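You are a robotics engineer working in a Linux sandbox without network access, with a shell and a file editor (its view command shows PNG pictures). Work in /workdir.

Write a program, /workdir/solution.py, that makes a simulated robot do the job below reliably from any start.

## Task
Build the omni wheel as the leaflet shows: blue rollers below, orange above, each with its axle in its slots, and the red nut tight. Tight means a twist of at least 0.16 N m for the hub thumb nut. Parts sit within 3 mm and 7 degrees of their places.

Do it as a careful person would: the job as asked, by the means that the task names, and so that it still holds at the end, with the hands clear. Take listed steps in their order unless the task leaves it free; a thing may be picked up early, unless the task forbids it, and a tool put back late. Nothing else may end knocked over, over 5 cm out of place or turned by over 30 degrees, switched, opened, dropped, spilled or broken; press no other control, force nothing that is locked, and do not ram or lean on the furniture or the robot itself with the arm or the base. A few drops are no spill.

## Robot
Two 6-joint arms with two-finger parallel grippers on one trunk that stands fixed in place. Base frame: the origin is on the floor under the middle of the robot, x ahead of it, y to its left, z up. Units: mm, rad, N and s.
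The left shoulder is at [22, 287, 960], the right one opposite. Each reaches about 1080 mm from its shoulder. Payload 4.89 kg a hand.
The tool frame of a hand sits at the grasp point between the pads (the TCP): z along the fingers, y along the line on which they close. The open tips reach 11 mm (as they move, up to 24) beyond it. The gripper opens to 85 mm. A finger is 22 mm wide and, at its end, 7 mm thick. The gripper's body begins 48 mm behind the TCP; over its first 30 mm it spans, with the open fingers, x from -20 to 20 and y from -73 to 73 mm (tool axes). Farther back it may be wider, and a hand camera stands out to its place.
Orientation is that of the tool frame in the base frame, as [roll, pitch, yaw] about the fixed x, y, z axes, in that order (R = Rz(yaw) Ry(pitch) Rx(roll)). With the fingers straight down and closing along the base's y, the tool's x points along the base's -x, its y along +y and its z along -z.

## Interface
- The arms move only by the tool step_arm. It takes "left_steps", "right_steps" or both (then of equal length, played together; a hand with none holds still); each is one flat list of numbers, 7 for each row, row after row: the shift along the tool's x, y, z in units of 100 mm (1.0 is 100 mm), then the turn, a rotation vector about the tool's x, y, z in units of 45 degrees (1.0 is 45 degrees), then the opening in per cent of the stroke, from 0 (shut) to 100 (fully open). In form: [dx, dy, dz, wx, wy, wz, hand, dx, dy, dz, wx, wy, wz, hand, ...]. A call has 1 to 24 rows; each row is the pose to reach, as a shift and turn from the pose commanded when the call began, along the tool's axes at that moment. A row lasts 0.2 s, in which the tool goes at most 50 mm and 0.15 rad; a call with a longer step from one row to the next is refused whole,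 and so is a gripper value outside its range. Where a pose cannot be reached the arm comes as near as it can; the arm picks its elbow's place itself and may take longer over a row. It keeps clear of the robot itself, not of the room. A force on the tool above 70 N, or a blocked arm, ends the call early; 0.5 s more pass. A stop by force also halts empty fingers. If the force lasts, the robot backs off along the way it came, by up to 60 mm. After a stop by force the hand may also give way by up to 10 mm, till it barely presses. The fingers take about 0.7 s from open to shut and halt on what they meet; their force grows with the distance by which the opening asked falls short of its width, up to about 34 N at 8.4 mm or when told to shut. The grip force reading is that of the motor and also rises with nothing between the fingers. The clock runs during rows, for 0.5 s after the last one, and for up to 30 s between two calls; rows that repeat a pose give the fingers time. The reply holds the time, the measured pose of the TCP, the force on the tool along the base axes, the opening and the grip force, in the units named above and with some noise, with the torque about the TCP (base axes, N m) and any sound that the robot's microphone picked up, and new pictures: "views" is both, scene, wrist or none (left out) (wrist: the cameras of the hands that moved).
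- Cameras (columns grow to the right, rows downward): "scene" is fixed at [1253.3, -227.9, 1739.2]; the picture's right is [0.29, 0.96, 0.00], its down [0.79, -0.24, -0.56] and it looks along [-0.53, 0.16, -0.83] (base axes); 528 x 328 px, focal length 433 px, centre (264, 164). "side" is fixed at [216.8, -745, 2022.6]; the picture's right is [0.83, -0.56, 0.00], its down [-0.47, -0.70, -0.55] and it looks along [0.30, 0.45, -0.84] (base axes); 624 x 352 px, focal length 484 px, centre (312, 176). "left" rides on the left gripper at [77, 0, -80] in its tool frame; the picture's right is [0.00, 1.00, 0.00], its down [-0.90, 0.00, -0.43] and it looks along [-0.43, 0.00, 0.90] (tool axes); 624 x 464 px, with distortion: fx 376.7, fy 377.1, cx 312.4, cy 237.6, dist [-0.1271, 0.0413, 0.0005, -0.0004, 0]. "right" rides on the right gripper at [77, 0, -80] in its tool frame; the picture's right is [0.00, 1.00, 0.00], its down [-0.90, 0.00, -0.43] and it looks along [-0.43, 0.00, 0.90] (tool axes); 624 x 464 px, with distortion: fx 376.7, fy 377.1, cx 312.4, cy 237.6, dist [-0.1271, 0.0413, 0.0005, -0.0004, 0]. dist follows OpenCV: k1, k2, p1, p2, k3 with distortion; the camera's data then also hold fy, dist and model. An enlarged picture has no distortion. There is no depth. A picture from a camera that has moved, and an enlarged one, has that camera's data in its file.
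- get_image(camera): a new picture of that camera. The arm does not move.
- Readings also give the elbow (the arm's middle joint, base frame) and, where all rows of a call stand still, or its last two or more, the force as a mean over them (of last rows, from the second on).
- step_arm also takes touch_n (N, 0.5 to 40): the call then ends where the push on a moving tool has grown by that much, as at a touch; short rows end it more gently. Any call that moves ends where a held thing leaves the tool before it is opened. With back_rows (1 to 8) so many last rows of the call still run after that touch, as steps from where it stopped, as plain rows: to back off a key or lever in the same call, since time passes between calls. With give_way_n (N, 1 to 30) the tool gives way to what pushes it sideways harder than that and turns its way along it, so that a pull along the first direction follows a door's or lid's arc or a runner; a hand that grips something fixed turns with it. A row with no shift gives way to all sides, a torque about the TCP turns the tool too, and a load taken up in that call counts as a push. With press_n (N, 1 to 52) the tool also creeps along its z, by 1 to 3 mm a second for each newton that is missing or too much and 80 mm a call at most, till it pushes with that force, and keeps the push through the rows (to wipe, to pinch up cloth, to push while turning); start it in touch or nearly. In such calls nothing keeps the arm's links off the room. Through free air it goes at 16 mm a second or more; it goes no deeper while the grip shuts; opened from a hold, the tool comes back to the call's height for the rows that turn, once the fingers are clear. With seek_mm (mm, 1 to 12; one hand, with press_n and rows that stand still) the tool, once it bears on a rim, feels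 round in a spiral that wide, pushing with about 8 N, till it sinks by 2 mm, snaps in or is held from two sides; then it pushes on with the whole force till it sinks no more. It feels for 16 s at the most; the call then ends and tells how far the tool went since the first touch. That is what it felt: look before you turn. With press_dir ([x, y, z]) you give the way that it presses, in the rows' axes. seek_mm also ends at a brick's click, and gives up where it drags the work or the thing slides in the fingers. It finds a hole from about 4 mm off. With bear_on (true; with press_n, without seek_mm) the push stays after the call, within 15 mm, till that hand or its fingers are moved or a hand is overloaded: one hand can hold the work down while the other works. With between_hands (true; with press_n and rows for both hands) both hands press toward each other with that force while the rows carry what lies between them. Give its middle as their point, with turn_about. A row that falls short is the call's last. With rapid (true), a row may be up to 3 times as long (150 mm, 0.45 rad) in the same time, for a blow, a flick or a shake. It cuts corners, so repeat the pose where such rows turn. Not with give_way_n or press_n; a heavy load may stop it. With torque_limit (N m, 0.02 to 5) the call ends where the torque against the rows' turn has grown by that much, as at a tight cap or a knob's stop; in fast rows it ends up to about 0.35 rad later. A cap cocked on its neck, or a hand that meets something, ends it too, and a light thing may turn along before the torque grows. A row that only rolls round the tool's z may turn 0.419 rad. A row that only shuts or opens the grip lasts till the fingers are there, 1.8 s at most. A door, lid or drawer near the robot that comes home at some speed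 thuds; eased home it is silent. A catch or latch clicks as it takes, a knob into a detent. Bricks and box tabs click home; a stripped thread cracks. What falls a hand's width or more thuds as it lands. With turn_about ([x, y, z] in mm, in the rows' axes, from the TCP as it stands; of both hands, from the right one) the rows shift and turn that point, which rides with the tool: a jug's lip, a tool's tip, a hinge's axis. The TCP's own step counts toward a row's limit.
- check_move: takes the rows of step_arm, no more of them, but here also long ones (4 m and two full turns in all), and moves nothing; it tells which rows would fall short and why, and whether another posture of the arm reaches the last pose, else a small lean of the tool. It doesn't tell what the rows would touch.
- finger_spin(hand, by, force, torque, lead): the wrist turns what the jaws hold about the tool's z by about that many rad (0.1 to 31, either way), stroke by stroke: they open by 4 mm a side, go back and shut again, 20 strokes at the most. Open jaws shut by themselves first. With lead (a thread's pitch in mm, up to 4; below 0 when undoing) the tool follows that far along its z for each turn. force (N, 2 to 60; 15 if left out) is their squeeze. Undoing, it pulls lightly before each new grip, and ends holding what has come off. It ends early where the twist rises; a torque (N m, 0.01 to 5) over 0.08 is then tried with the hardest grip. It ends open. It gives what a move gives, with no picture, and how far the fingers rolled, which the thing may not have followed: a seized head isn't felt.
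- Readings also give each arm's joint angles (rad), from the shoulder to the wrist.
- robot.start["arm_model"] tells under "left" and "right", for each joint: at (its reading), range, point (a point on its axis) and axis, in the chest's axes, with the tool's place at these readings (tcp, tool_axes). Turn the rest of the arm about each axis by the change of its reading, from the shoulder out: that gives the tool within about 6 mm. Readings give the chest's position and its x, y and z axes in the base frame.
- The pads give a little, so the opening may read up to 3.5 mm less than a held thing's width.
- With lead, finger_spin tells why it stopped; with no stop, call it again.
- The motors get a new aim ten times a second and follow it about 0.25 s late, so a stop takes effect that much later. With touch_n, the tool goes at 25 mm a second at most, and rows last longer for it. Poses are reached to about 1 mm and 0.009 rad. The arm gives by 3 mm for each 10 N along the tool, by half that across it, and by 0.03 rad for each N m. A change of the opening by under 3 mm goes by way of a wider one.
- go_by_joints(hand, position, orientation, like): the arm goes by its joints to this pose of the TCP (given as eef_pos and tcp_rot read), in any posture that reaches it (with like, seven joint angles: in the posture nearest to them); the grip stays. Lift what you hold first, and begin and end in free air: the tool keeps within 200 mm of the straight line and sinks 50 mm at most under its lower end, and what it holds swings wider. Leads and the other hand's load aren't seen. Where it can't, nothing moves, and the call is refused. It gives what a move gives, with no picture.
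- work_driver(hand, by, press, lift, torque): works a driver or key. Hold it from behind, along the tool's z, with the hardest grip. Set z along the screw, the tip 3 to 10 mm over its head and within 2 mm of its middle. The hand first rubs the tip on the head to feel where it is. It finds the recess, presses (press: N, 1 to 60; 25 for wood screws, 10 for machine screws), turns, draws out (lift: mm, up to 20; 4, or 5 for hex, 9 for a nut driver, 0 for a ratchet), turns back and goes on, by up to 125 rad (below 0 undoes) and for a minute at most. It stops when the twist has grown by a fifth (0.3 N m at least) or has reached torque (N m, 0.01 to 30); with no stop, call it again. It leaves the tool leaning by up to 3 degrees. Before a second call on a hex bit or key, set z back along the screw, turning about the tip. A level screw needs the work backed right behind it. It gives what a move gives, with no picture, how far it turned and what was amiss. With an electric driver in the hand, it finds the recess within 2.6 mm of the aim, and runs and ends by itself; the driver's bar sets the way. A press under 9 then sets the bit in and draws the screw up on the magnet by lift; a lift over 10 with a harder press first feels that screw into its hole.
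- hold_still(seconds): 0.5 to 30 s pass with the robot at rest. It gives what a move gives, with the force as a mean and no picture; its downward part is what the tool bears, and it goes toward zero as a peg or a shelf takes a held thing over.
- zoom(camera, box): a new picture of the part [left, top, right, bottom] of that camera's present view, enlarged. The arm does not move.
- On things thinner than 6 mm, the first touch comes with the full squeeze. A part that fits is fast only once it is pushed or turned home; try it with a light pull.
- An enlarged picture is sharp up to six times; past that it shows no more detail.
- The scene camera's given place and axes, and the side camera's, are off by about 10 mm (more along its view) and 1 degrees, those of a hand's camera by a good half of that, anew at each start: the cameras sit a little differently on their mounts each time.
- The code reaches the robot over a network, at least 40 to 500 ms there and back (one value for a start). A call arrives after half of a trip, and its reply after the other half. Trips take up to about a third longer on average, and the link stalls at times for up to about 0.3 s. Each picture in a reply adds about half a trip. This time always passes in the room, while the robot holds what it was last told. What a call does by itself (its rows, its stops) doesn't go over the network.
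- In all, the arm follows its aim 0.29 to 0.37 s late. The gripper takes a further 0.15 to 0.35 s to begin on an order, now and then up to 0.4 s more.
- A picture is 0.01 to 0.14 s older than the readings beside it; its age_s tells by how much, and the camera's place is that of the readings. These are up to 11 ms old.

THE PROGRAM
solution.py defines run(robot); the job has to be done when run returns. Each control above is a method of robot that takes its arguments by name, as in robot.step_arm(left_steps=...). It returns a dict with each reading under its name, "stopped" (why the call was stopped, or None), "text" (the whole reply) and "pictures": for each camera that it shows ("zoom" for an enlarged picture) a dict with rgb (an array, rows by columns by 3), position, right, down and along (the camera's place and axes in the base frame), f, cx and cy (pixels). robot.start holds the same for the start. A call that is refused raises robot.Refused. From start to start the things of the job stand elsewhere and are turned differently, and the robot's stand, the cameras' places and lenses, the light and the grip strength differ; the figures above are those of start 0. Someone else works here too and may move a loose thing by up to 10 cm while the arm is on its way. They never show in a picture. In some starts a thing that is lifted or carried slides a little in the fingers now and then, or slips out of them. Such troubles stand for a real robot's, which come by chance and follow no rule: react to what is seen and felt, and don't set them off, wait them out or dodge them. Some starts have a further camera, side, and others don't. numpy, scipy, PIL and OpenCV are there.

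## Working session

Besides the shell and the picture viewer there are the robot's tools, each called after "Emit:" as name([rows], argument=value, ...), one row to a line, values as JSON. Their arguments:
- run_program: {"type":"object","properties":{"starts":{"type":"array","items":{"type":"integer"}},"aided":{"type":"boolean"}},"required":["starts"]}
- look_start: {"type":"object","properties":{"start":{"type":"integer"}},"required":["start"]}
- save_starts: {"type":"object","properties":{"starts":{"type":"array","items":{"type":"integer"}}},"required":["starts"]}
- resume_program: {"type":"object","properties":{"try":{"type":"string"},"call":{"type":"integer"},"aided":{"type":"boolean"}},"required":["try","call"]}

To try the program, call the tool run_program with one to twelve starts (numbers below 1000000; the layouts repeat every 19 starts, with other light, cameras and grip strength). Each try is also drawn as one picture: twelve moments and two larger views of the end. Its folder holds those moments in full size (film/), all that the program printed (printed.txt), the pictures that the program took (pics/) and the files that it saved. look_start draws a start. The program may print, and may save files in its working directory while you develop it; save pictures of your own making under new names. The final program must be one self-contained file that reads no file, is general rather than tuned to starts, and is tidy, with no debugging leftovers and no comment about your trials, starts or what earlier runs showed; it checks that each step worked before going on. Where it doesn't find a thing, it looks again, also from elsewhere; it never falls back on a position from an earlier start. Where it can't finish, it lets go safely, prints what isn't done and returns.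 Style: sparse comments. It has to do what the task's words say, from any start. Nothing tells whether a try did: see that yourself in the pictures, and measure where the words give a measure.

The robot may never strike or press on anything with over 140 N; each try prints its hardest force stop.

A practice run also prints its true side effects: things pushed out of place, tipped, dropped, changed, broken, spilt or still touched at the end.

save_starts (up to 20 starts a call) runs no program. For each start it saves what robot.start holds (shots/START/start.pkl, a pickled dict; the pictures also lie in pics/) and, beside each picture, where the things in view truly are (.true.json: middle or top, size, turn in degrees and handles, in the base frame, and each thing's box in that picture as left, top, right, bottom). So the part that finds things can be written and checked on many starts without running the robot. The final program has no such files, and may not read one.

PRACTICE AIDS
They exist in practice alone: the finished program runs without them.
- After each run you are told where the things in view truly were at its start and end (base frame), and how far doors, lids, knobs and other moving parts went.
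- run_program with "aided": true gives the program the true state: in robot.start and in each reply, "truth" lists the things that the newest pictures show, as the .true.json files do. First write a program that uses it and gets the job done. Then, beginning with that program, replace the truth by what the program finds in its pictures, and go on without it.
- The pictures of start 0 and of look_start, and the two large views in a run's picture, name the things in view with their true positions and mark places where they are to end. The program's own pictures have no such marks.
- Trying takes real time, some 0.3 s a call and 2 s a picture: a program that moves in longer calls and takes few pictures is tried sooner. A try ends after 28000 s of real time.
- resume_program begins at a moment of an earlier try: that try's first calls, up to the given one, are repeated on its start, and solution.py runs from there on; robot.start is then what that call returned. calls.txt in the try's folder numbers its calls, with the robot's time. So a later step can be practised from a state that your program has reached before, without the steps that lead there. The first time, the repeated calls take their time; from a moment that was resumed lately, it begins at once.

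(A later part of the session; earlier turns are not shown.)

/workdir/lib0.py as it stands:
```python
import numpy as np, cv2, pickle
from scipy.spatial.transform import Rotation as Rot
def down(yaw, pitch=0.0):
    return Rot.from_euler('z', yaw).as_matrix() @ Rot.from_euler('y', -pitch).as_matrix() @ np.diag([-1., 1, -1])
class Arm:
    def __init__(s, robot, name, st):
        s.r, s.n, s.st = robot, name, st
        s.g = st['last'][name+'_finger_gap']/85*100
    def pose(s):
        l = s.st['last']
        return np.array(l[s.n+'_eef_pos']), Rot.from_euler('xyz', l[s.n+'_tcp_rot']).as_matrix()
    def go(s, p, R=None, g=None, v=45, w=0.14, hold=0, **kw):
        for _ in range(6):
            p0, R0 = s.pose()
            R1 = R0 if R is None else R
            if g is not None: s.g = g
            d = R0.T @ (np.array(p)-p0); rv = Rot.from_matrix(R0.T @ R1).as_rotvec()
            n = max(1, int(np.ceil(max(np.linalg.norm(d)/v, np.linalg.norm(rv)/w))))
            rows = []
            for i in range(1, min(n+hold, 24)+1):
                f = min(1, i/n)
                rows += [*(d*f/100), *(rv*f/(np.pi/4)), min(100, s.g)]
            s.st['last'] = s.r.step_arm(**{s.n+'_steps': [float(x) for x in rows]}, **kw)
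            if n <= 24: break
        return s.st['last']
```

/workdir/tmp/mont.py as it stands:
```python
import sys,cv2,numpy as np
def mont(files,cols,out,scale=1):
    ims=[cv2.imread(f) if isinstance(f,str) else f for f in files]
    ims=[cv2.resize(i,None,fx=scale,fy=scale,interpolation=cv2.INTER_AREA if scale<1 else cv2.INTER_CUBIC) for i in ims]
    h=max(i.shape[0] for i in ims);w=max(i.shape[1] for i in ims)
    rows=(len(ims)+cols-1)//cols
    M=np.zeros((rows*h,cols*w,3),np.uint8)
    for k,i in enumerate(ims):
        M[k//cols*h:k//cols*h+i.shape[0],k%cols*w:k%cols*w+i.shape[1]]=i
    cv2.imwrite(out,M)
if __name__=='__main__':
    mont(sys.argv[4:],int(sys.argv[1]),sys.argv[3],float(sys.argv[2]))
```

Emit:
run_program(starts=[0])

```text
start 0: the program ran to its end; ended at 55 s after 34 calls; force stops 0; side effects: none; picture: runs/002_start0/film.png
truly, at the start (base frame, mm): hub plate middle [799.0, -33.0, 776.0], turned -133.0 degrees; black spoke plate middle [876.0, 294.0, 764.0], turned 119.0 degrees; cover plate middle [836.0, -262.0, 758.0], turned -109.0 degrees; blue roller middle [650.0, 139.0, 751.0], turned 6.0 degrees; blue roller middle [908.0, 127.0, 759.0], turned -117.0 degrees; blue roller middle [757.0, -545.0, 751.0], turned 139.0 degrees; blue roller middle [656.0, -417.0, 750.0], turned -53.0 degrees; blue roller middle [822.0, 148.0, 759.0], turned -106.0 degrees; orange roller middle [658.0, -141.0, 751.0], turned -17.0 degrees; orange roller middle [661.0, 84.0, 751.0], turned 110.0 degrees; orange roller middle [631.0, -285.0, 751.0], turned 160.0 degrees; orange roller middle [696.0, -314.0, 759.0], turned -110.0 degrees; orange roller middle [813.0, -427.0, 759.0], turned 87.0 degrees; hub thumb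 nut middle [636.0, -353.0, 748.0], turned -90.0 degrees; omni spoke board middle [817.0, 259.0, 746.0], turned -96.0 degrees; omni cover board middle [790.0, -332.0, 746.0], turned -89.0 degrees
truly, at the end (base frame, mm): hub plate middle [799.0, -33.0, 776.0], turned -133.0 degrees; black spoke plate middle [876.0, 294.0, 764.0], turned 119.0 degrees; cover plate middle [836.0, -262.0, 758.0], turned -109.0 degrees; blue roller middle [650.0, 139.0, 751.0], turned 6.0 degrees; blue roller middle [908.0, 127.0, 759.0], turned -117.0 degrees; blue roller middle [757.0, -545.0, 751.0], turned 139.0 degrees; blue roller middle [656.0, -417.0, 750.0], turned -53.0 degrees; blue roller middle [822.0, 148.0, 759.0], turned -106.0 degrees; orange roller middle [658.0, -141.0, 751.0], turned -17.0 degrees; orange roller middle [661.0, 84.0, 751.0], turned 110.0 degrees; orange roller middle [631.0, -285.0, 751.0], turned 160.0 degrees; orange roller middle [696.0, -314.0, 759.0], turned -110.0 degrees; orange roller middle [813.0, -427.0, 759.0], turned 87.0 degrees; hub thumb nut middle [636.0, -353.0, 748.0], turned -90.0 degrees; omni cover board middle [790.0, -332.0, 746.0], turned -89.0 degrees; omni spoke board middle [817.0, 259.0, 746.0], turned -96.0 degrees
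time_s: 2.4
left_eef_pos: [802.0, -61.1, 998.5]
left_tcp_rot: [3.142, 0.597, -3.14]
left_wrist_force: [0.3, -1.3, 0.1]
left_ft_torque: [-0.01, -0.01, -0.01]
left_finger_gap: 85.0
left_gripper_force: 0.1
left_joint angles: [0.497, 0.787, 0.0, 1.075, 2.4, 1.843, 0.424]
left_elbow: [322.2, 271.2, 1258.3]
right_eef_pos: [524.3, -389.5, 1090.8]
right_tcp_rot: [-3.138, 0.0, 3.142]
right_wrist_force: [-0.2, -0.4, 0.2]
right_ft_torque: [0.02, 0.01, 0.02]
right_finger_gap: 84.9
right_gripper_force: 0.0
right_joint angles: [-0.225, -0.103, 0.0, 1.801, 1.7, 1.573, -0.225]
right_elbow: [19.8, -404.3, 1382.0]
left joints allow a turn about the tool's z of: [3.491, -2.618]
chest position: [0.1, -0.1, 960.1]
chest axes: [[1.0, -0.0001, -0.0001], [0.0001, 1.0, 0.0001], [0.0001, -0.0001, 1.0]]
1.89 times; it has an f, cx and cy of its own
{'position': array([ 693.1,  -61.2, 1021.6]), 'right': array([-1.4e-03,  1.0e+00, -2.0e-04]), 'down': array([5.011e-01, 8.000e-04, 8.655e-01]), 'along': array([ 0.8655,  0.0011, -0.5011]), 'f': 712.8, 'cx': 312.5, 'cy': 356.9, 'age_s': 0.083} (458, 624, 3)
hub_top [834. -33. 915.] [817.4, -42.2, 948.6] None
hub_obl [734. -33. 915.] [732.6, -31.6, 915.4] None
hub_obl2 [673. -33. 866.] [676.1, -31.0, 865.2] None
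spk_top [911. 294. 925.] [858.7, 232.4, 931.8] None
spk_obl [811. 294. 915.] [811.4, 292.1, 915.6] None
spk_obl2 [745. 294. 859.] [745.4, 294.8, 858.9] None
rol_top [685. 139. 846.] [684.6, 139.7, 845.6] None
rol_obl [594. 139. 835.] [592.2, 138.0, 833.4] None
cov_top [ 871. -262.  915.] [838.9, -275.5, 929.9] None
cov_obl [ 771. -262.  905.] [770.2, -261.4, 904.2] None
cov_obl2 [ 705. -262.  849.] [704.7, -265.2, 848.7] None
nut_top [ 671. -353.  845.] [672.0, -349.3, 843.2] None
nut_obl [ 580. -353.  834.] [579.1, -354.7, 834.7] None
```

```bash
cd /workdir; ls runs/002_start0 runs/002_start0/*/ | head -100; cat runs/002_start0/calls.txt | cut -c1-200 | head -8; cd runs/002_start0; python3 ../../tmp/mont.py 2 1 ../../tmp/m1.png leaf0.png leafz4.png leafz0.png leafz1.png leafz2.png leafz3.png
```

```text
runs/002_start0:
P.pkl
calls.txt
cov_obl.png
cov_obl2.png
cov_obl2z.png
cov_oblz.png
cov_top.png
cov_topz.png
film
film.png
hub_obl.png
hub_obl2.png
hub_obl2z.png
hub_oblz.png
hub_top.png
hub_topz.png
leaf0.png
leafz0.png
leafz1.png
leafz2.png
leafz3.png
leafz4.png
nut_obl.png
nut_oblz.png
nut_top.png
nut_topz.png
pics
printed.txt
rol_obl.png
rol_oblz.png
rol_top.png
rol_topz.png
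solution.py
spk_obl.png
spk_obl2.png
spk_obl2z.png
spk_oblz.png
spk_top.png
spk_topz.png

runs/002_start0/film/:
00_0s.png
01_6s.png
02_12s.png
03_12s.png
04_18s.png
05_23s.png
06_30s.png
07_37s.png
08_43s.png
09_43s.png
10_50s.png
11_55s.png

runs/002_start0/pics/:
000_left.json
000_left.png
000_right.json
000_right.png
000_scene.json
000_scene.png
000_side.json
000_side.png
001_left.json
001_left.png
002_zoom.json
002_zoom.png
003_zoom.json
003_zoom.png
004_zoom.json
004_zoom.png
005_zoom.json
005_zoom.png
007_zoom.json
007_zoom.png
008_left.json
008_left.png
009_zoom.json
009_zoom.png
010_left.json
010_left.png
012_zoom.json
012_zoom.png
013_left.json
013_left.png
014_zoom.json
014_zoom.png
017_left.json
017_left.png
018_zoom.json
018_zoom.png
019_left.json
019_left.png
021_zoom.json
021_zoom.png
022_left.json
022_left.png
023_zoom.json
023_zoom.png
1 2.4 s step_arm
2 3.1 s zoom
3 3.9 s zoom
4 4.6 s zoom
5 5.3 s zoom
6 6.0 s zoom
7 8.7 s step_arm
8 9.4 s zoom
```

View /workdir/tmp/m1.png

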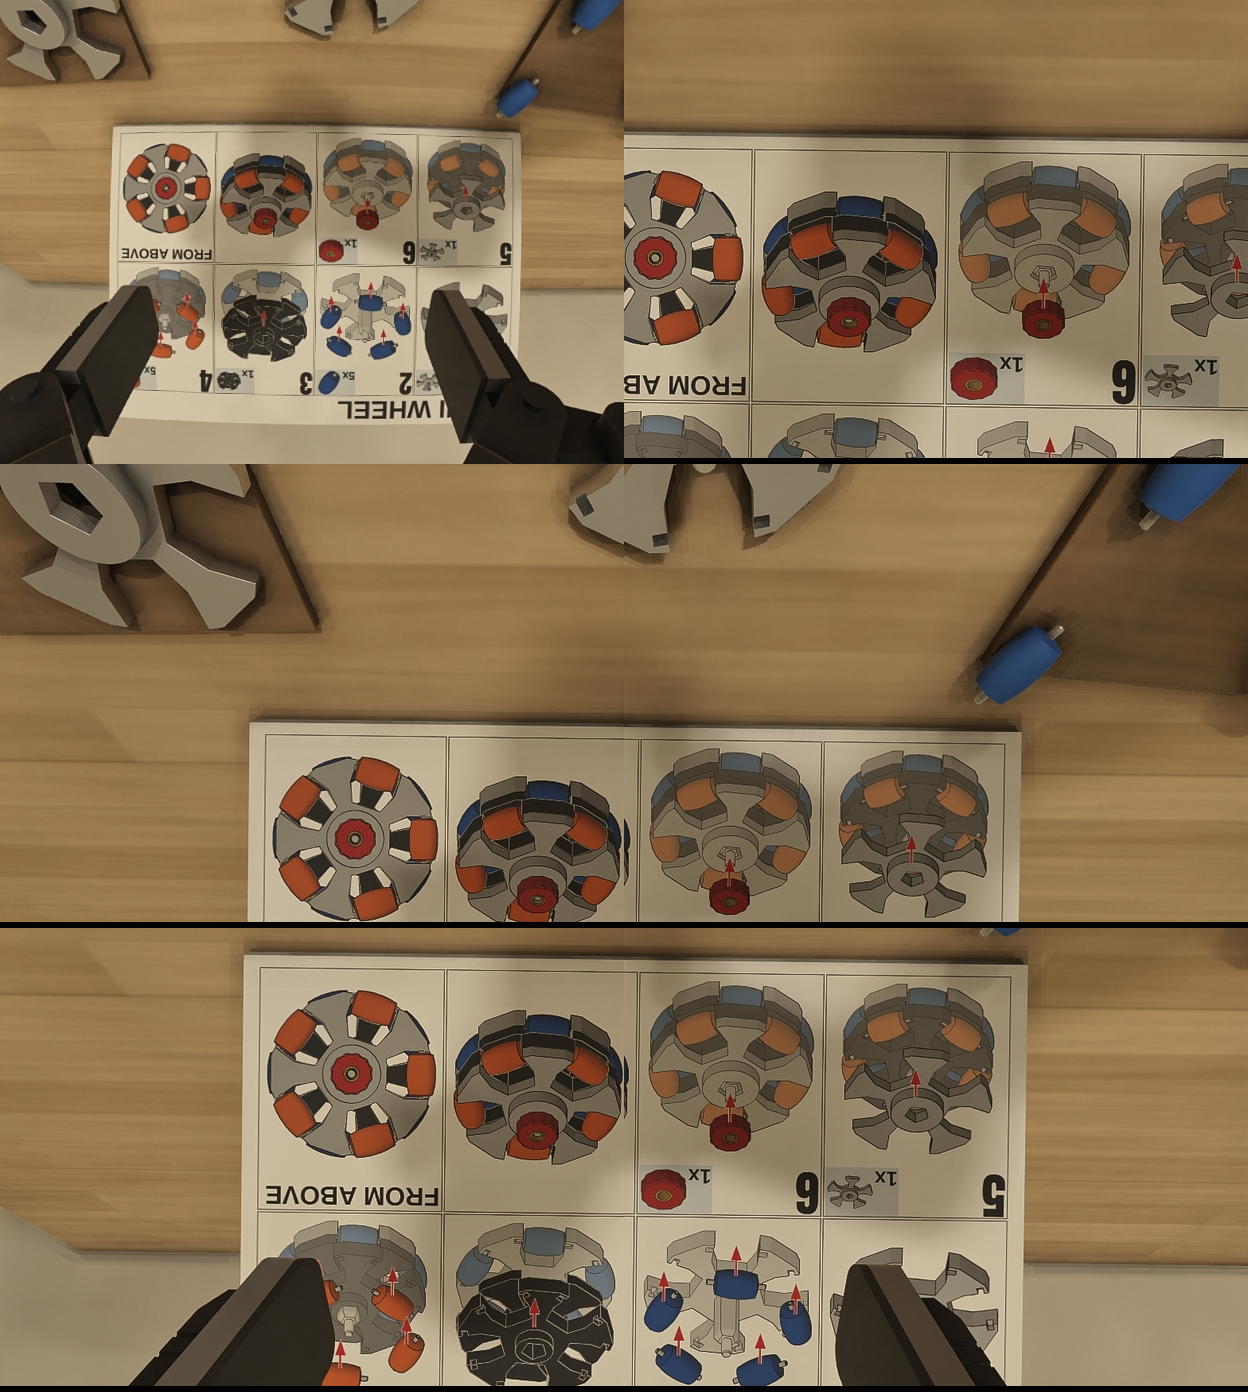

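```bash
cd /workdir/runs/002_start0; python3 ../../tmp/mont.py 3 1 ../../tmp/m1.png hub_topz.png hub_oblz.png hub_obl2z.png spk_topz.png spk_oblz.png spk_obl2z.png cov_topz.png cov_oblz.png cov_obl2z.png;  python3 ../../tmp/mont.py 2 1 ../../tmp/m2.png rol_topz.png rol_oblz.png nut_topz.png nut_oblz.png
```

```text
(no output)
```

View /workdir/tmp/m1.png

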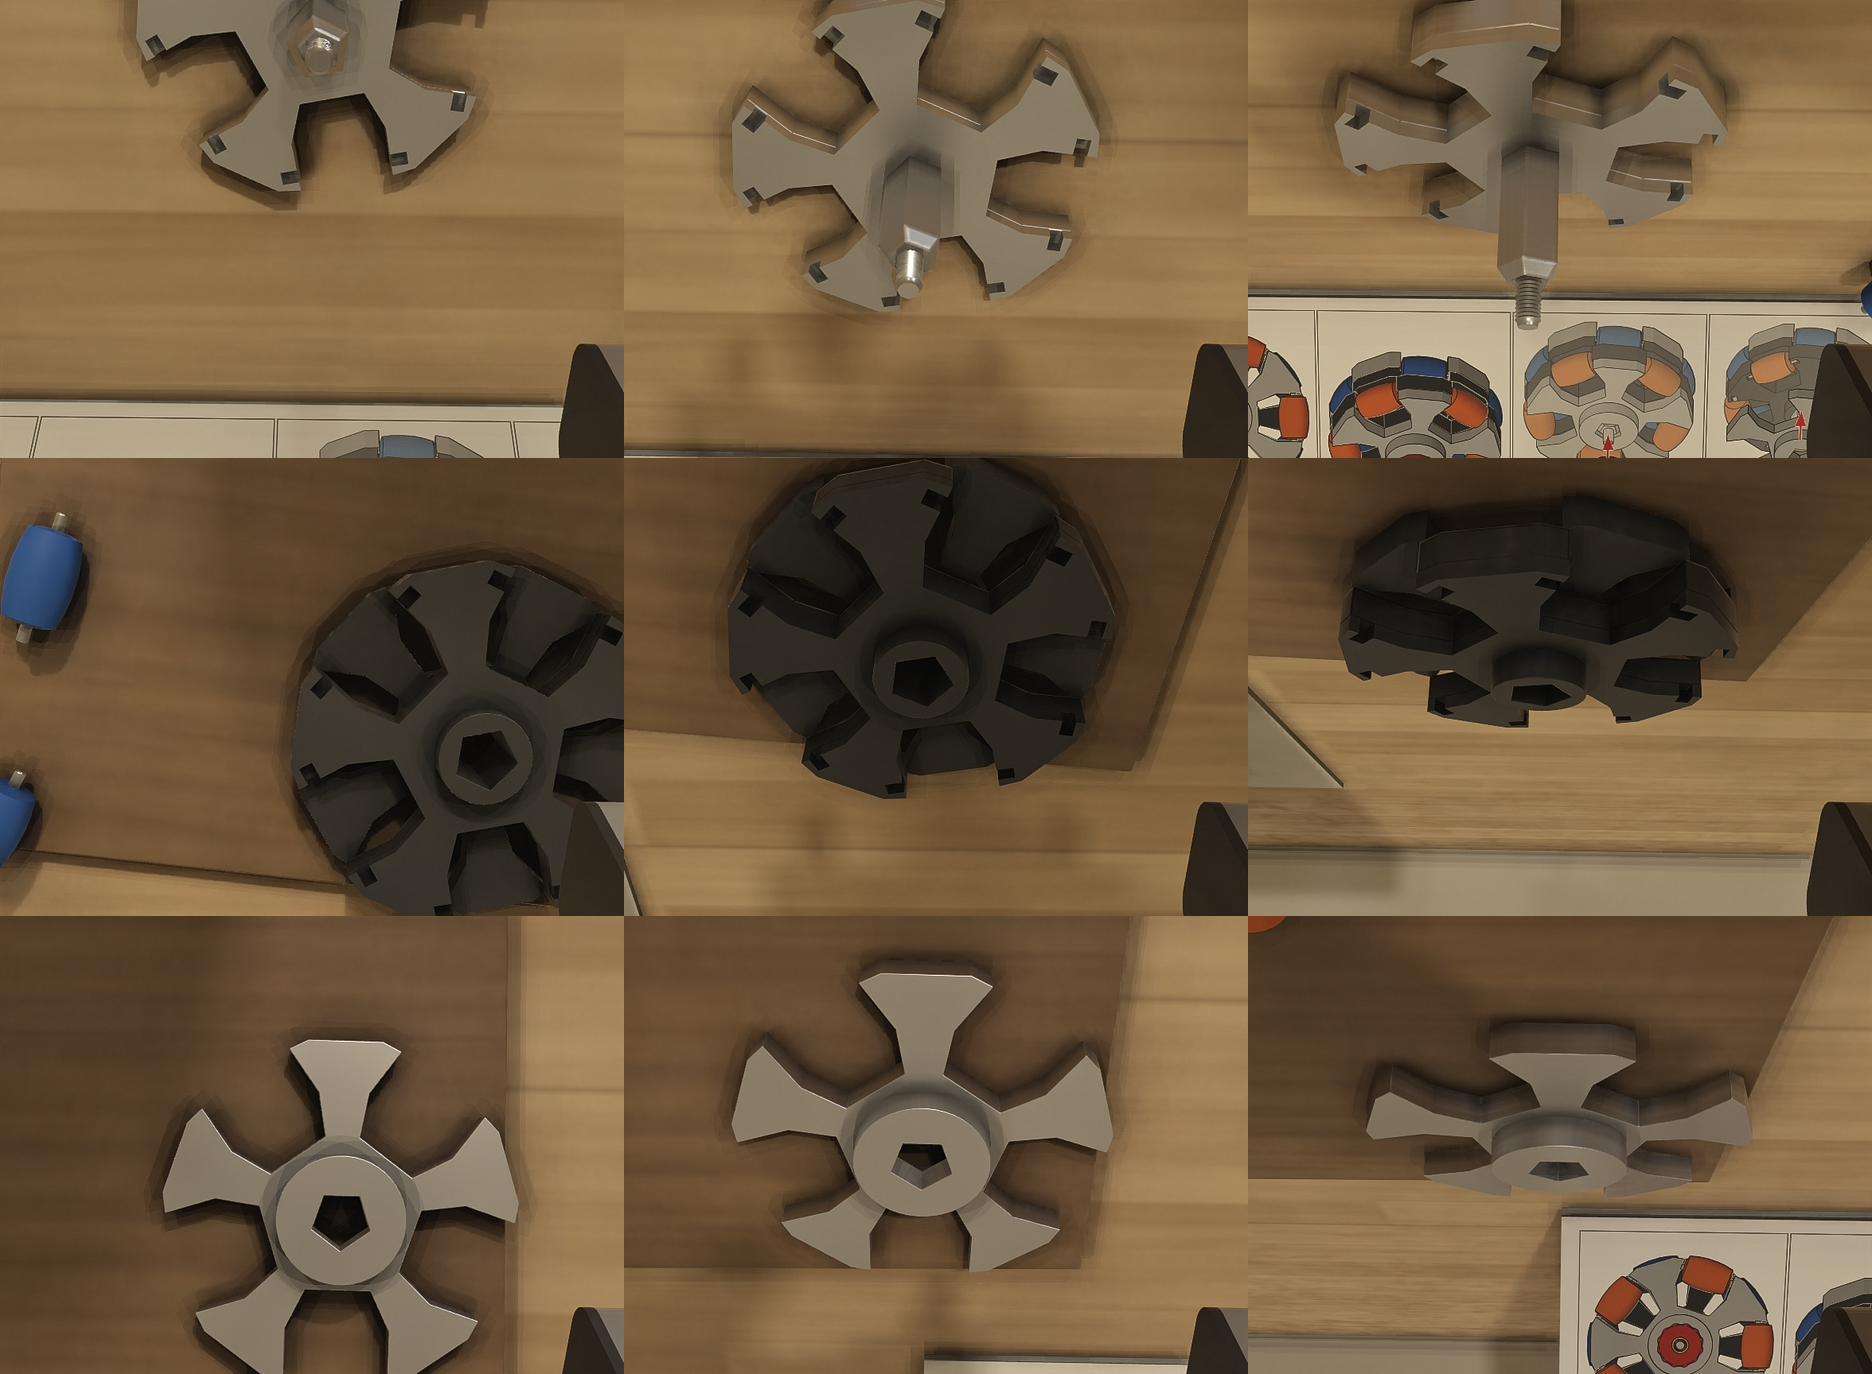

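View /workdir/tmp/m2.png

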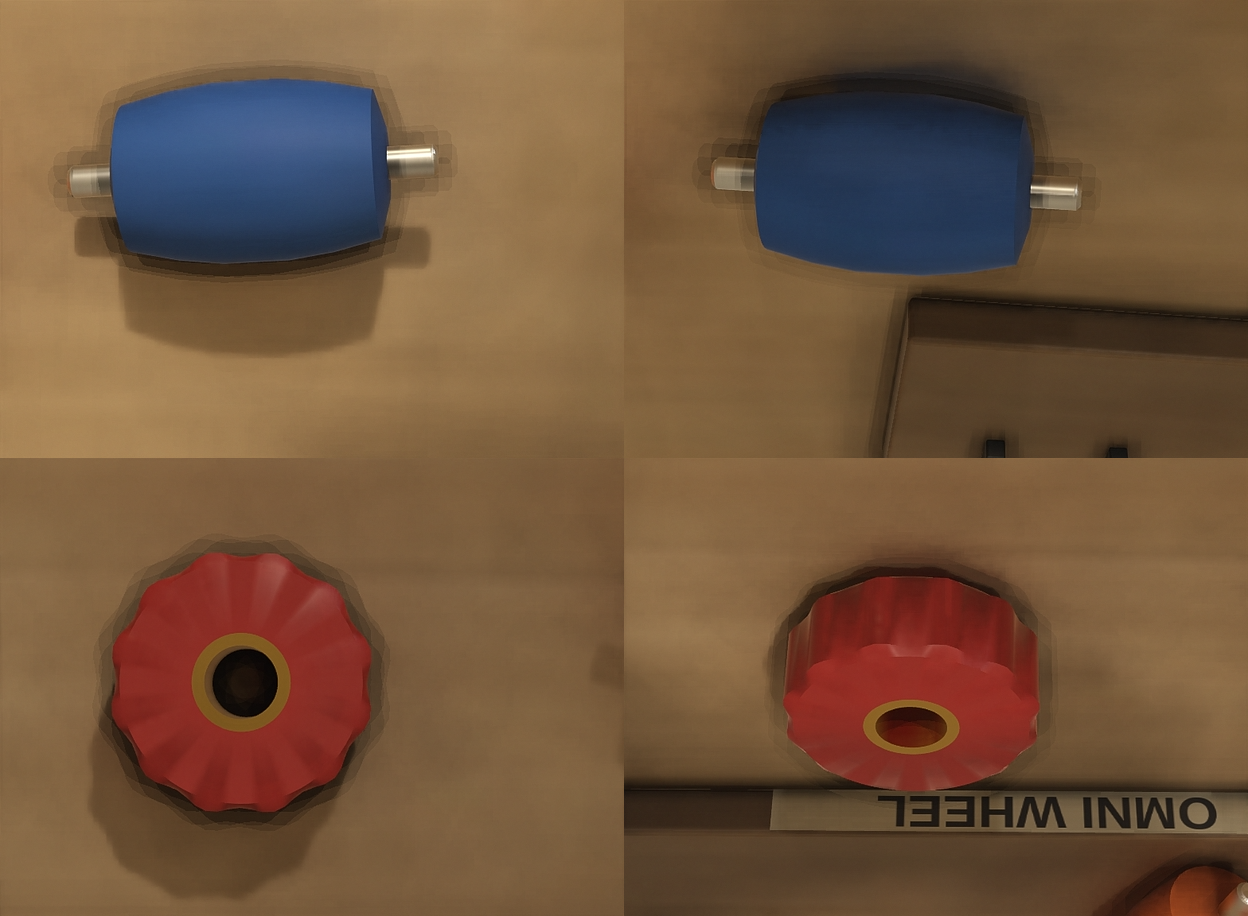

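```bash
cd /workdir; cat > tmp/kin.py <<'E'
import pickle,numpy as np
from scipy.spatial.transform import Rotation as Rot
for s in [0,1,7]:
  d=pickle.load(open(f'/workdir/shots/{s}/start.pkl','rb'))
  for n in ['left','right']:
    m=d['arm_model'][n]
    P=np.array(m['point']);A=np.array(m['axis']);q=np.array(m['at'])
    def fk(qq):
        R=np.eye(3);t=np.zeros(3);out=[]
        for p,a,dq in zip(P,A,qq-q):
            out.append((R@p+t,R@a))
            if np.linalg.norm(a)<.5: continue
            r=Rot.from_rotvec(a/np.linalg.norm(a)*dq).as_matrix()
            t=R@(p-r@p)+t;R=R@r
        return out,R@np.array(m['tcp'])+t,R@np.array(m['tool_axes']).T
    o,t,R=fk(np.array([0,0,0,0,0,np.pi/2,0]))
    print(s,n,[(p.round(1).tolist(),a.round(2).tolist()) for p,a in o],t.round(1),R.round(2).tolist())
    c=d['pictures'][n]
    Rt=Rot.from_euler('xyz',d[n+'_tcp_rot']).as_matrix()
    print('   mount',(Rt.T@(c['position']-d[n+'_eef_pos'])).round(2),(Rt.T@np.array([c['right'],c['down'],c['along']]).T).T.round(4).tolist())
E
python3 tmp/kin.py; python3 - <<'E'
import pickle
for s in range(19):
    d=pickle.load(open(f'/workdir/shots/{s}/start.pkl','rb'))
    print(s,[(round(d['pictures'][n]['f'],1),d['pictures'][n]['fy'],d['pictures'][n]['cx'],d['pictures'][n]['cy'],d['pictures'][n]['dist'].tolist()) for n in ['left','right']])
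E
python3 tmp/mont.py 5 0.6 tmp/m1.png shots/{0..9}/pics/000_left.png shots/{9..18}/pics/000_right.png
```

```text
0 left [([60.0, 420.0, 0.0], [0.0, 0.0, -1.0]), ([60.0, 282.0, 0.0], [0.0, 1.0, 0.0]), ([60.0, 282.0, 0.0], [0.0, 0.0, 0.0]), ([60.0, 413.0, 425.0], [0.0, 1.0, 0.0]), ([60.0, 413.0, 817.0], [-0.0, -1.0, 0.0]), ([60.0, 286.0, 817.0], [1.0, -0.0, 0.0]), ([160.0, 286.0, 717.0], [0.0, -0.0, 1.0])] [160.  286.1 574.9] [[-1.0, 0.0, -0.0], [-0.0, 1.0, 0.0], [0.0, 0.0, -1.0]]
   mount [ 77.    -0.39 -80.3 ] [[0.0002, 1.0, -0.0002], [-0.9024, 0.0001, -0.4308], [-0.4308, 0.0003, 0.9024]]
0 right [([60.0, -420.0, 0.0], [0.0, 0.0, 1.0]), ([60.0, -282.0, 0.0], [0.0, 1.0, 0.0]), ([60.0, -282.0, 0.0], [0.0, 0.0, 0.0]), ([60.0, -413.0, 425.0], [0.0, 1.0, 0.0]), ([60.1, -413.0, 817.0], [-0.0, -1.0, 0.0]), ([60.1, -286.0, 817.0], [-1.0, 0.0, 0.0]), ([160.1, -286.0, 717.0], [-0.0, -0.0, -1.0])] [ 160.1 -286.   575. ] [[-1.0, 0.0, -0.0], [0.0, 1.0, -0.0], [0.0, -0.0, -1.0]]
   mount [ 76.2  -0.2 -80.2] [[0.0011, 1.0, 0.0008], [-0.9023, 0.0013, -0.431], [-0.431, -0.0002, 0.9023]]
1 left [([60.0, 420.0, 0.0], [0.0, 0.0, -1.0]), ([60.0, 282.0, 0.0], [-0.0, 1.0, 0.0]), ([60.0, 282.0, 0.0], [0.0, 0.0, 0.0]), ([60.0, 412.9, 425.0], [-0.0, 1.0, -0.0]), ([60.0, 412.9, 817.0], [0.0, -1.0, 0.0]), ([60.0, 286.0, 817.0], [1.0, 0.0, -0.0]), ([160.0, 285.9, 717.1], [0.0, 0.0, 1.0])] [159.9 286.  575. ] [[-1.0, -0.0, -0.0], [-0.0, 1.0, -0.0], [0.0, -0.0, -1.0]]
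   mount [ 77.     0.28 -80.6 ] [[-0.0012, 1.0, 0.0003], [-0.9022, -0.001, -0.4313], [-0.4313, -0.0008, 0.9022]]
1 right [([60.0, -420.0, 0.0], [0.0, 0.0, 1.0]), ([60.0, -282.0, 0.0], [0.0, 1.0, 0.0]), ([60.0, -282.0, 0.0], [0.0, 0.0, 0.0]), ([59.9, -413.0, 425.0], [0.0, 1.0, -0.0]), ([59.9, -413.0, 817.0], [-0.0, -1.0, 0.0]), ([59.9, -286.0, 817.0], [-1.0, 0.0, -0.0]), ([160.0, -286.0, 717.1], [0.0, -0.0, -1.0])] [ 160. -286.  575.] [[-1.0, 0.0, 0.0], [0.0, 1.0, -0.0], [-0.0, -0.0, -1.0]]
   mount [ 77.7  -0.8 -80.5] [[-0.0022, 1.0, -0.0014], [-0.902, -0.0025, -0.4317], [-0.4317, 0.0003, 0.902]]
7 left [([60.0, 420.0, 0.0], [0.0, 0.0, -1.0]), ([60.0, 282.0, 0.0], [0.0, 1.0, 0.0]), ([60.0, 282.0, 0.0], [0.0, 0.0, 0.0]), ([60.0, 413.0, 425.0], [0.0, 1.0, 0.0]), ([60.1, 413.0, 816.9], [-0.0, -1.0, -0.0]), ([60.1, 286.0, 816.9], [1.0, -0.0, -0.0]), ([160.1, 286.0, 716.9], [0.0, 0.0, 1.0])] [160.  286.  574.9] [[-1.0, 0.0, -0.0], [0.0, 1.0, -0.0], [0.0, -0.0, -1.0]]
   mount [ 76.4   -0.28 -80.5 ] [[0.0002, 1.0, -0.001], [-0.9029, -0.0002, -0.4297], [-0.4297, 0.0009, 0.9029]]
7 right [([60.0, -420.0, 0.0], [0.0, 0.0, 1.0]), ([60.0, -282.0, 0.0], [0.0, 1.0, 0.0]), ([60.0, -282.0, 0.0], [0.0, 0.0, 0.0]), ([59.9, -413.0, 425.0], [0.0, 1.0, -0.0]), ([59.9, -413.0, 817.0], [-0.0, -1.0, 0.0]), ([59.9, -286.0, 817.0], [-1.0, 0.0, -0.0]), ([160.0, -286.0, 717.0], [0.0, 0.0, -1.0])] [ 160.  -286.   574.9] [[-1.0, 0.0, 0.0], [-0.0, 1.0, 0.0], [-0.0, 0.0, -1.0]]
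   mount [ 77.2    1.29 -80.6 ] [[-0.001, 1.0, -0.0], [-0.9027, -0.001, -0.4302], [-0.4302, -0.0005, 0.9027]]
0 [(376.7, 377.1, 312.4, 237.6, [-0.1271, 0.0413, 0.0005, -0.0004, 0.0]), (376.7, 377.1, 312.4, 237.6, [-0.1271, 0.0413, 0.0005, -0.0004, 0.0])]
1 [(376.7, 377.1, 312.4, 237.6, [-0.1271, 0.0413, 0.0005, -0.0004, 0.0]), (376.7, 377.1, 312.4, 237.6, [-0.1271, 0.0413, 0.0005, -0.0004, 0.0])]
2 [(376.7, 377.1, 312.4, 237.6, [-0.1271, 0.0413, 0.0005, -0.0004, 0.0]), (376.7, 377.1, 312.4, 237.6, [-0.1271, 0.0413, 0.0005, -0.0004, 0.0])]
3 [(376.7, 377.1, 312.4, 237.6, [-0.1271, 0.0413, 0.0005, -0.0004, 0.0]), (376.7, 377.1, 312.4, 237.6, [-0.1271, 0.0413, 0.0005, -0.0004, 0.0])]
4 [(376.7, 377.1, 312.4, 237.6, [-0.1271, 0.0413, 0.0005, -0.0004, 0.0]), (376.7, 377.1, 312.4, 237.6, [-0.1271, 0.0413, 0.0005, -0.0004, 0.0])]
5 [(376.7, 377.1, 312.4, 237.6, [-0.1271, 0.0413, 0.0005, -0.0004, 0.0]), (376.7, 377.1, 312.4, 237.6, [-0.1271, 0.0413, 0.0005, -0.0004, 0.0])]
6 [(376.7, 377.1, 312.4, 237.6, [-0.1271, 0.0413, 0.0005, -0.0004, 0.0]), (376.7, 377.1, 312.4, 237.6, [-0.1271, 0.0413, 0.0005, -0.0004, 0.0])]
7 [(376.7, 377.1, 312.4, 237.6, [-0.1271, 0.0413, 0.0005, -0.0004, 0.0]), (376.7, 377.1, 312.4, 237.6, [-0.1271, 0.0413, 0.0005, -0.0004, 0.0])]
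8 [(376.7, 377.1, 312.4, 237.6, [-0.1271, 0.0413, 0.0005, -0.0004, 0.0]), (376.7, 377.1, 312.4, 237.6, [-0.1271, 0.0413, 0.0005, -0.0004, 0.0])]
9 [(376.7, 377.1, 312.4, 237.6, [-0.1271, 0.0413, 0.0005, -0.0004, 0.0]), (376.7, 377.1, 312.4, 237.6, [-0.1271, 0.0413, 0.0005, -0.0004, 0.0])]
10 [(376.7, 377.1, 312.4, 237.6, [-0.1271, 0.0413, 0.0005, -0.0004, 0.0]), (376.7, 377.1, 312.4, 237.6, [-0.1271, 0.0413, 0.0005, -0.0004, 0.0])]
11 [(376.7, 377.1, 312.4, 237.6, [-0.1271, 0.0413, 0.0005, -0.0004, 0.0]), (376.7, 377.1, 312.4, 237.6, [-0.1271, 0.0413, 0.0005, -0.0004, 0.0])]
12 [(376.7, 377.1, 312.4, 237.6, [-0.1271, 0.0413, 0.0005, -0.0004, 0.0]), (376.7, 377.1, 312.4, 237.6, [-0.1271, 0.0413, 0.0005, -0.0004, 0.0])]
13 [(376.7, 377.1, 312.4, 237.6, [-0.1271, 0.0413, 0.0005, -0.0004, 0.0]), (376.7, 377.1, 312.4, 237.6, [-0.1271, 0.0413, 0.0005, -0.0004, 0.0])]
14 [(376.7, 377.1, 312.4, 237.6, [-0.1271, 0.0413, 0.0005, -0.0004, 0.0]), (376.7, 377.1, 312.4, 237.6, [-0.1271, 0.0413, 0.0005, -0.0004, 0.0])]
15 [(376.7, 377.1, 312.4, 237.6, [-0.1271, 0.0413, 0.0005, -0.0004, 0.0]), (376.7, 377.1, 312.4, 237.6, [-0.1271, 0.0413, 0.0005, -0.0004, 0.0])]
16 [(376.7, 377.1, 312.4, 237.6, [-0.1271, 0.0413, 0.0005, -0.0004, 0.0]), (376.7, 377.1, 312.4, 237.6, [-0.1271, 0.0413, 0.0005, -0.0004, 0.0])]
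17 [(376.7, 377.1, 312.4, 237.6, [-0.1271, 0.0413, 0.0005, -0.0004, 0.0]), (376.7, 377.1, 312.4, 237.6, [-0.1271, 0.0413, 0.0005, -0.0004, 0.0])]
18 [(376.7, 377.1, 312.4, 237.6, [-0.1271, 0.0413, 0.0005, -0.0004, 0.0]), (376.7, 377.1, 312.4, 237.6, [-0.1271, 0.0413, 0.0005, -0.0004, 0.0])]
```

View /workdir/tmp/m1.png

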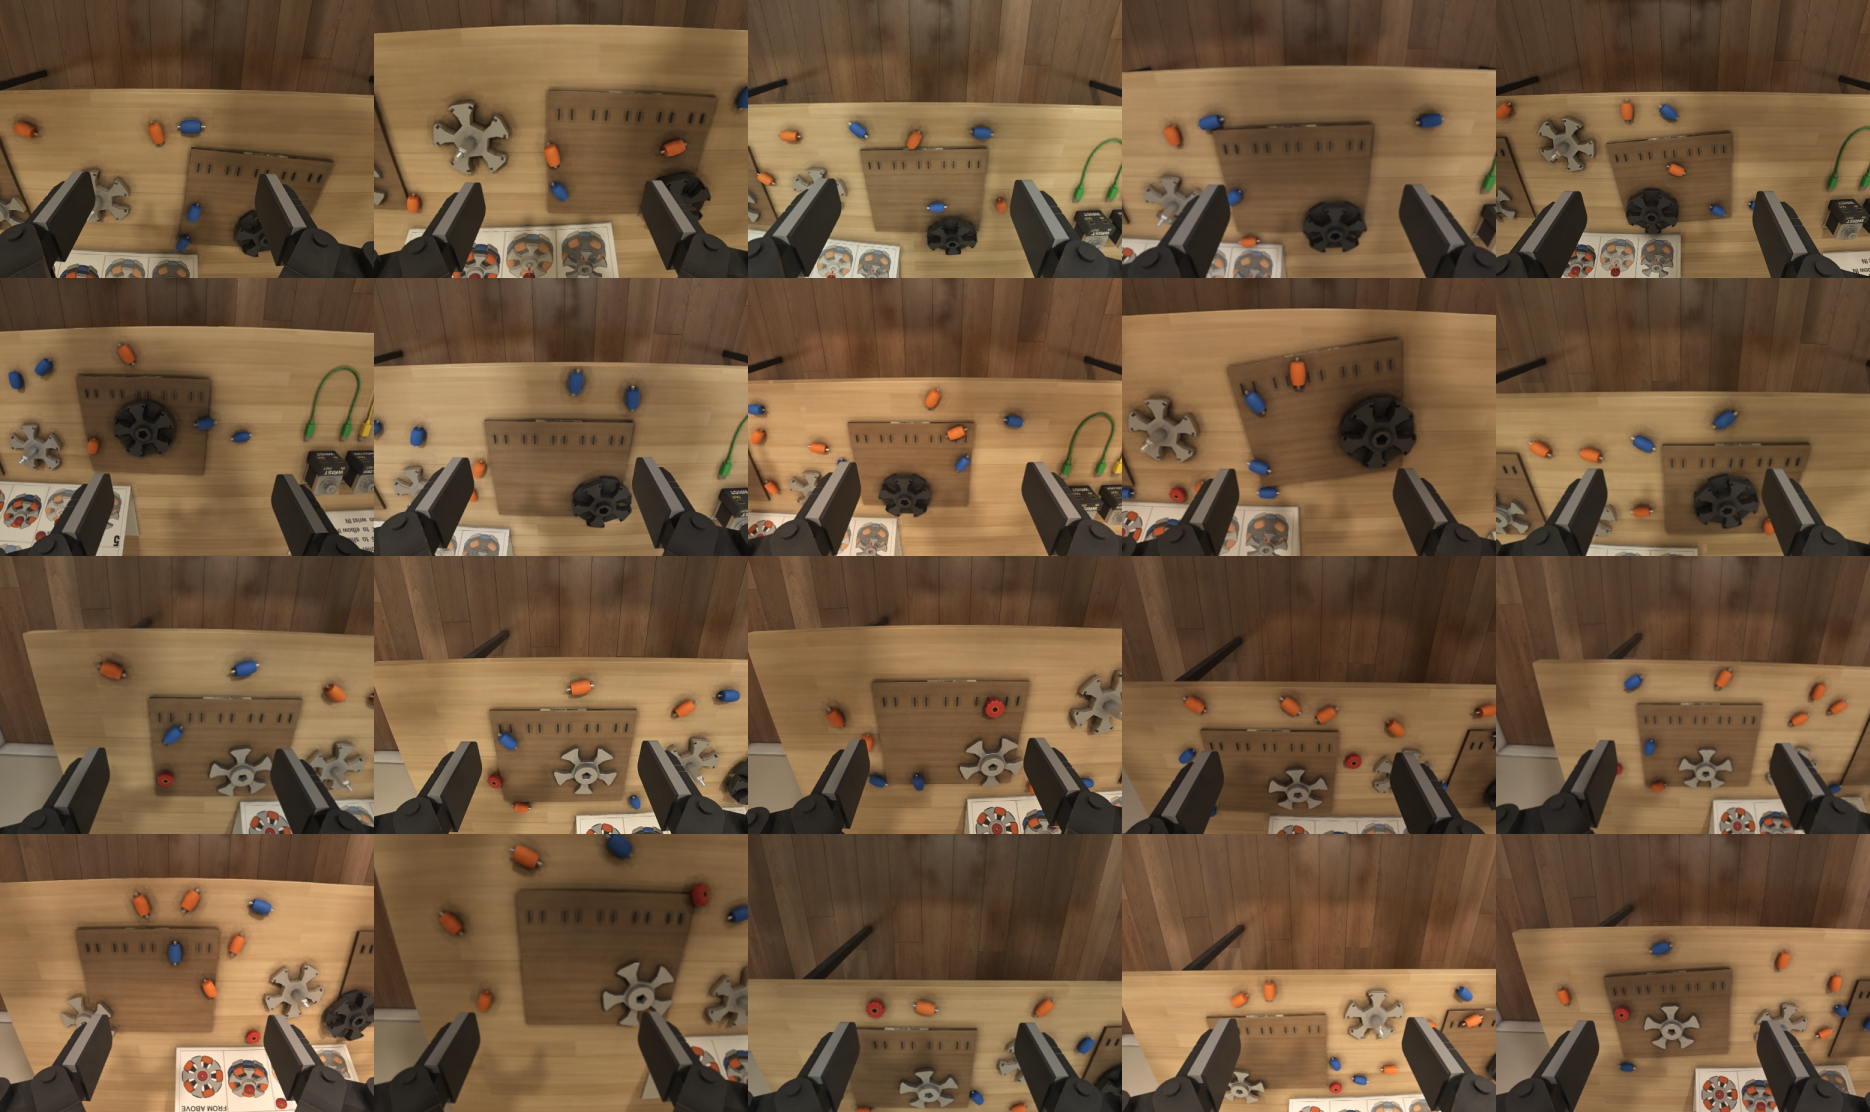

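```bash
cd /workdir; cat > explore2.py <<'E'
def run(robot):
    st = {'last': robot.start}
    L, R = Arm(robot, 'left', st), Arm(robot, 'right', st)
    P = {}
    def keep(n, r, c, A):
        P[n] = dict(r['pictures'][c]); P[n]['read'] = {k: v for k, v in st['last'].items() if k not in ('pictures', 'text')}; P[n]['arm'] = A.n
    def look(A, name, T, dist, yaw, pitch, half=104, full=False):
        Rm = down(yaw, pitch)
        al = Rm @ np.array([-0.431, 0, 0.9024])
        cam = np.array(T) - al*dist
        p = cam - Rm @ np.array([77, 0, -80])
        r = A.go(p, Rm, hold=2, views='wrist' if full else 'none')
        if full: keep(name+'f', r, A.n, A)
        print(name, p.round(), r[A.n+'_eef_pos'], r['stopped'], np.round(r[A.n+'_joint angles'], 2))
        r = robot.zoom(camera=A.n, box=[312-half*1.345, 237-half, 312+half*1.345, 237+half]); keep(name, r, 'zoom', A)
    H = [799, -33, 752]
    R.go([600, -450, 1000], down(0))
    for i, (yaw, pitch, d) in enumerate([(0, 0, 260), (0, -0.2, 260), (0, 0.4, 300), (-0.8, 0, 260), (-1.57, -0.1, 260), (-1.57, 0.3, 260), (-0.7, 0, 300), (0.8, 0, 260), (1.57, -0.1, 260), (2.2, -0.2, 260), (1.2, 0.3, 260)]):
        look(L, 'Lhub%d' % i, H, d, yaw, pitch, full=i in (0, 4))
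    S = [876, 294, 772]
    L.go([760, 100, 950], down(0))
    for i, (yaw, pitch, d) in enumerate([(0, 0, 250), (0, -0.2, 250), (0, 0.6, 250), (-1.2, 0, 250), (-0.6, 0.5, 250), (1.2, 0, 250), (2.0, -0.2, 250)]):
        look(L, 'Lspk%d' % i, S, d, yaw, pitch)
    for i, (yaw, pitch, d) in enumerate([(1.57, 0, 200), (0, -0.44, 200), (0, 0.3, 200)]):
        look(L, 'Lrol%d' % i, [650, 139, 751], d, yaw, pitch, 45)
    T = np.array([680., 40, 830])
    for k in range(4):
        r = L.go(T, down(0), hold=2); print('conv', r['left_eef_pos'], r['left_tcp_rot'])
    for k in range(3):
        r = robot.hold_still(seconds=0.5); print('still', r['left_eef_pos'], r['left_tcp_rot'], r['left_wrist_force'])
    for d in [0.3, 0.3, 0.3, -0.3, -0.3, -0.3, 1, 1, -1, -1]:
        r = robot.step_arm(left_steps=[d/100, 0, 0, 0, 0, 0, 100]*2); st['last'] = r
        print('fine', d, r['left_eef_pos'], r['left_tcp_rot'])
    for g in [100, 50, 35, 26, 0]:
        L.go([700, 20, 775], down(0), g=g, hold=5)
        r = robot.zoom(camera='left', box=[0, 0, 624, 464]); keep('fing%d' % g, r, 'zoom', L)
        r = L.go([700, 20, 740], down(0), v=2, touch_n=3); print('touch', g, r['left_finger_gap'], r['left_eef_pos'], r['left_wrist_force'], r['stopped'], r['time_s'])
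        r = robot.hold_still(seconds=0.6); st['last'] = r; print('   ', r['left_eef_pos'], r['left_wrist_force'])
        L.go([700, 20, 780], down(0))
    print(r['text'])
    L.go([650, 300, 1000], down(0), g=100)
    for i, (yaw, pitch, d) in enumerate([(0, 0, 260), (0, 0.4, 300), (-1.57, -0.1, 260), (0.8, 0.3, 260), (1.57, -0.1, 260)]):
        look(R, 'Rhub%d' % i, H, d, yaw, pitch)
    for i, (yaw, pitch, d) in enumerate([(1.2, 0, 250), (0, -0.2, 250), (0, 0.6, 250), (-1.2, 0, 250)]):
        look(R, 'Rcov%d' % i, [836, -262, 760], d, yaw, pitch)
    for i, (yaw, pitch, d) in enumerate([(-1.2, 0, 200), (0, -0.44, 200), (0, 0.6, 200)]):
        look(R, 'Rnut%d' % i, [636, -353, 750], d, yaw, pitch, 45)
    pickle.dump(P, open('P.pkl', 'wb'))
E
cat lib0.py explore2.py > solution.py
```

```text
(no output)
```

Emit:
run_program(starts=[0])

```text
start 0: the program ran to its end; ended at 203 s after 111 calls; force stops 0; side effects: none; picture: runs/003_start0/film.png
truly, at the start (base frame, mm): hub plate middle [799.0, -33.0, 776.0], turned -133.0 degrees; black spoke plate middle [876.0, 294.0, 764.0], turned 119.0 degrees; cover plate middle [836.0, -262.0, 758.0], turned -109.0 degrees; blue roller middle [650.0, 139.0, 751.0], turned 6.0 degrees; blue roller middle [908.0, 127.0, 759.0], turned -117.0 degrees; blue roller middle [757.0, -545.0, 751.0], turned 139.0 degrees; blue roller middle [656.0, -417.0, 750.0], turned -53.0 degrees; blue roller middle [822.0, 148.0, 759.0], turned -106.0 degrees; orange roller middle [658.0, -141.0, 751.0], turned -17.0 degrees; orange roller middle [661.0, 84.0, 751.0], turned 110.0 degrees; orange roller middle [631.0, -285.0, 751.0], turned 160.0 degrees; orange roller middle [696.0, -314.0, 759.0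], turned -110.0 degrees; orange roller middle [813.0, -427.0, 759.0], turned 87.0 degrees; hub thumb nut middle [636.0, -353.0, 748.0], turned -90.0 degrees; omni spoke board middle [817.0, 259.0, 746.0], turned -96.0 degrees; omni cover board middle [790.0, -332.0, 746.0], turned -89.0 degrees
truly, at the end (base frame, mm): hub plate middle [799.0, -33.0, 776.0], turned -133.0 degrees; black spoke plate middle [876.0, 294.0, 764.0], turned 119.0 degrees; cover plate middle [836.0, -262.0, 758.0], turned -109.0 degrees; blue roller middle [650.0, 139.0, 751.0], turned 6.0 degrees; blue roller middle [908.0, 127.0, 759.0], turned -117.0 degrees; blue roller middle [757.0, -545.0, 751.0], turned 139.0 degrees; blue roller middle [656.0, -417.0, 750.0], turned -53.0 degrees; blue roller middle [822.0, 148.0, 759.0], turned -106.0 degrees; orange roller middle [658.0, -141.0, 751.0], turned -17.0 degrees; orange roller middle [661.0, 84.0, 751.0], turned 110.0 degrees; orange roller middle [631.0, -285.0, 751.0], turned 160.0 degrees; orange roller middle [696.0, -314.0, 759.0], turned -110.0 degrees; orange roller middle [813.0, -427.0, 759.0], turned 87.0 degrees; hub thumb nut middle [636.0, -353.0, 748.0], turned -90.0 degrees; omni cover board middle [790.0, -332.0, 746.0], turned -89.0 degrees; omni spoke board middle [817.0, 259.0, 746.0], turned -96.0 degrees
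on the row's line, as far along as the tool got 131.5
    [698.9, 21.0, 763.7] [0.3, 0.5, 1.5]
touch 26 21.9 [699.2, 19.4, 763.9] [0.4, 0.2, 1.3] stopped in row 9 (left hand): the force on the tool changed by as much as was asked; the commanded pose now lies on the row's line, as far along as the tool got 140.0
    [699.2, 19.4, 763.9] [-0.1, 0.3, 0.0]
touch 0 0.2 [700.3, 18.1, 764.1] [-0.1, 0.2, 0.3] stopped in row 9 (left hand): the force on the tool changed by as much as was asked; the commanded pose now lies on the row's line, as far along as the tool got 148.7
    [700.3, 18.1, 764.1] [0.5, 0.4, 0.9]
time_s: 150.3
left_eef_pos: [700.3, 18.1, 764.1]
left_tcp_rot: [-3.142, 0.0, 3.14]
left_wrist_force: [0.5, 0.4, 0.9]
left_mean force: [0.13, 0.04, 0.31]
left_ft_torque: [0.02, 0.02, 0.0]
left_finger_gap: 0.2
left_gripper_force: 26.6
left_joint angles: [0.382, 0.871, 0.0, 1.321, 2.192, 1.571, 0.38]
left_elbow: [360.9, 295.2, 1231.3]
right_eef_pos: [602.2, -449.7, 998.5]
right_tcp_rot: [-3.14, 0.0, 3.142]
right_wrist_force: [0.3, -0.3, 0.3]
right_mean force: [-0.07, 0.06, -0.08]
right_ft_torque: [-0.01, 0.01, 0.01]
right_finger_gap: 84.9
right_gripper_force: 0.1
right_joint angles: [-0.304, 0.141, 0.0, 1.796, 1.939, 1.573, -0.304]
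right_elbow: [119.7, -434.3, 1382.4]
chest position: [-0.0, 0.0, 960.1]
chest axes: [[1.0, 0.0, 0.0], [0.0, 1.0, 0.0], [0.0, 0.0, 1.0]]
Rhub0 [764. -33. 907.] [760.6, -31.1, 907.0] None [0.34 0.82 0.   1.01 1.83 1.57 0.34]
Rhub1 [677. -33. 907.] [677.4, -34.6, 906.3] None [0.43 0.55 0.   1.64 2.56 1.73 0.39]
Rhub2 [799. -14. 909.] [800.6, -13.3, 910.5] None [0.31 0.92 0.   0.84 1.78 1.47 1.89]
Rhub3 [744. -90. 889.] [744.5, -90.9, 888.5] None [ 0.22  0.63  0.    1.5   2.39  1.41 -0.56]
Rhub4 [799. -52. 909.] [799.2, -53.0, 909.8] None [ 0.33  0.93  0.    0.8   1.69  1.67 -1.24]
Rcov0 [ 825. -291.  906.] [823.5, -286.6, 907.1] None [-0.    0.75  0.    1.14  1.9   1.57 -1.2 ]
Rcov1 [ 835. -262.  909.] [837.6, -266.0, 907.3] None [0.02 0.94 0.   0.75 1.49 1.57 0.02]
Rcov2 [ 728. -262.  863.] [726.8, -260.6, 862.3] None [0.05 0.55 0.   1.96 3.11 1.6  0.04]
Rcov3 [ 825. -233.  906.] [825.3, -233.6, 906.5] None [0.07 0.79 0.   1.07 1.86 1.57 1.27]
Rnut0 [ 633. -344.  850.] [633.7, -347.3, 848.2] None [-0.11  0.41  0.    1.88  2.3   1.57  1.1 ]
Rnut1 [ 670. -353.  845.] [671.0, -351.0, 845.1] None [-0.09  0.68  0.    1.38  1.62  1.61 -0.09]
Rnut2 [ 572. -353.  828.] [570.0, -354.2, 827.9] None [-0.18  0.41  0.    2.47  3.47  1.47 -0.16]
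```

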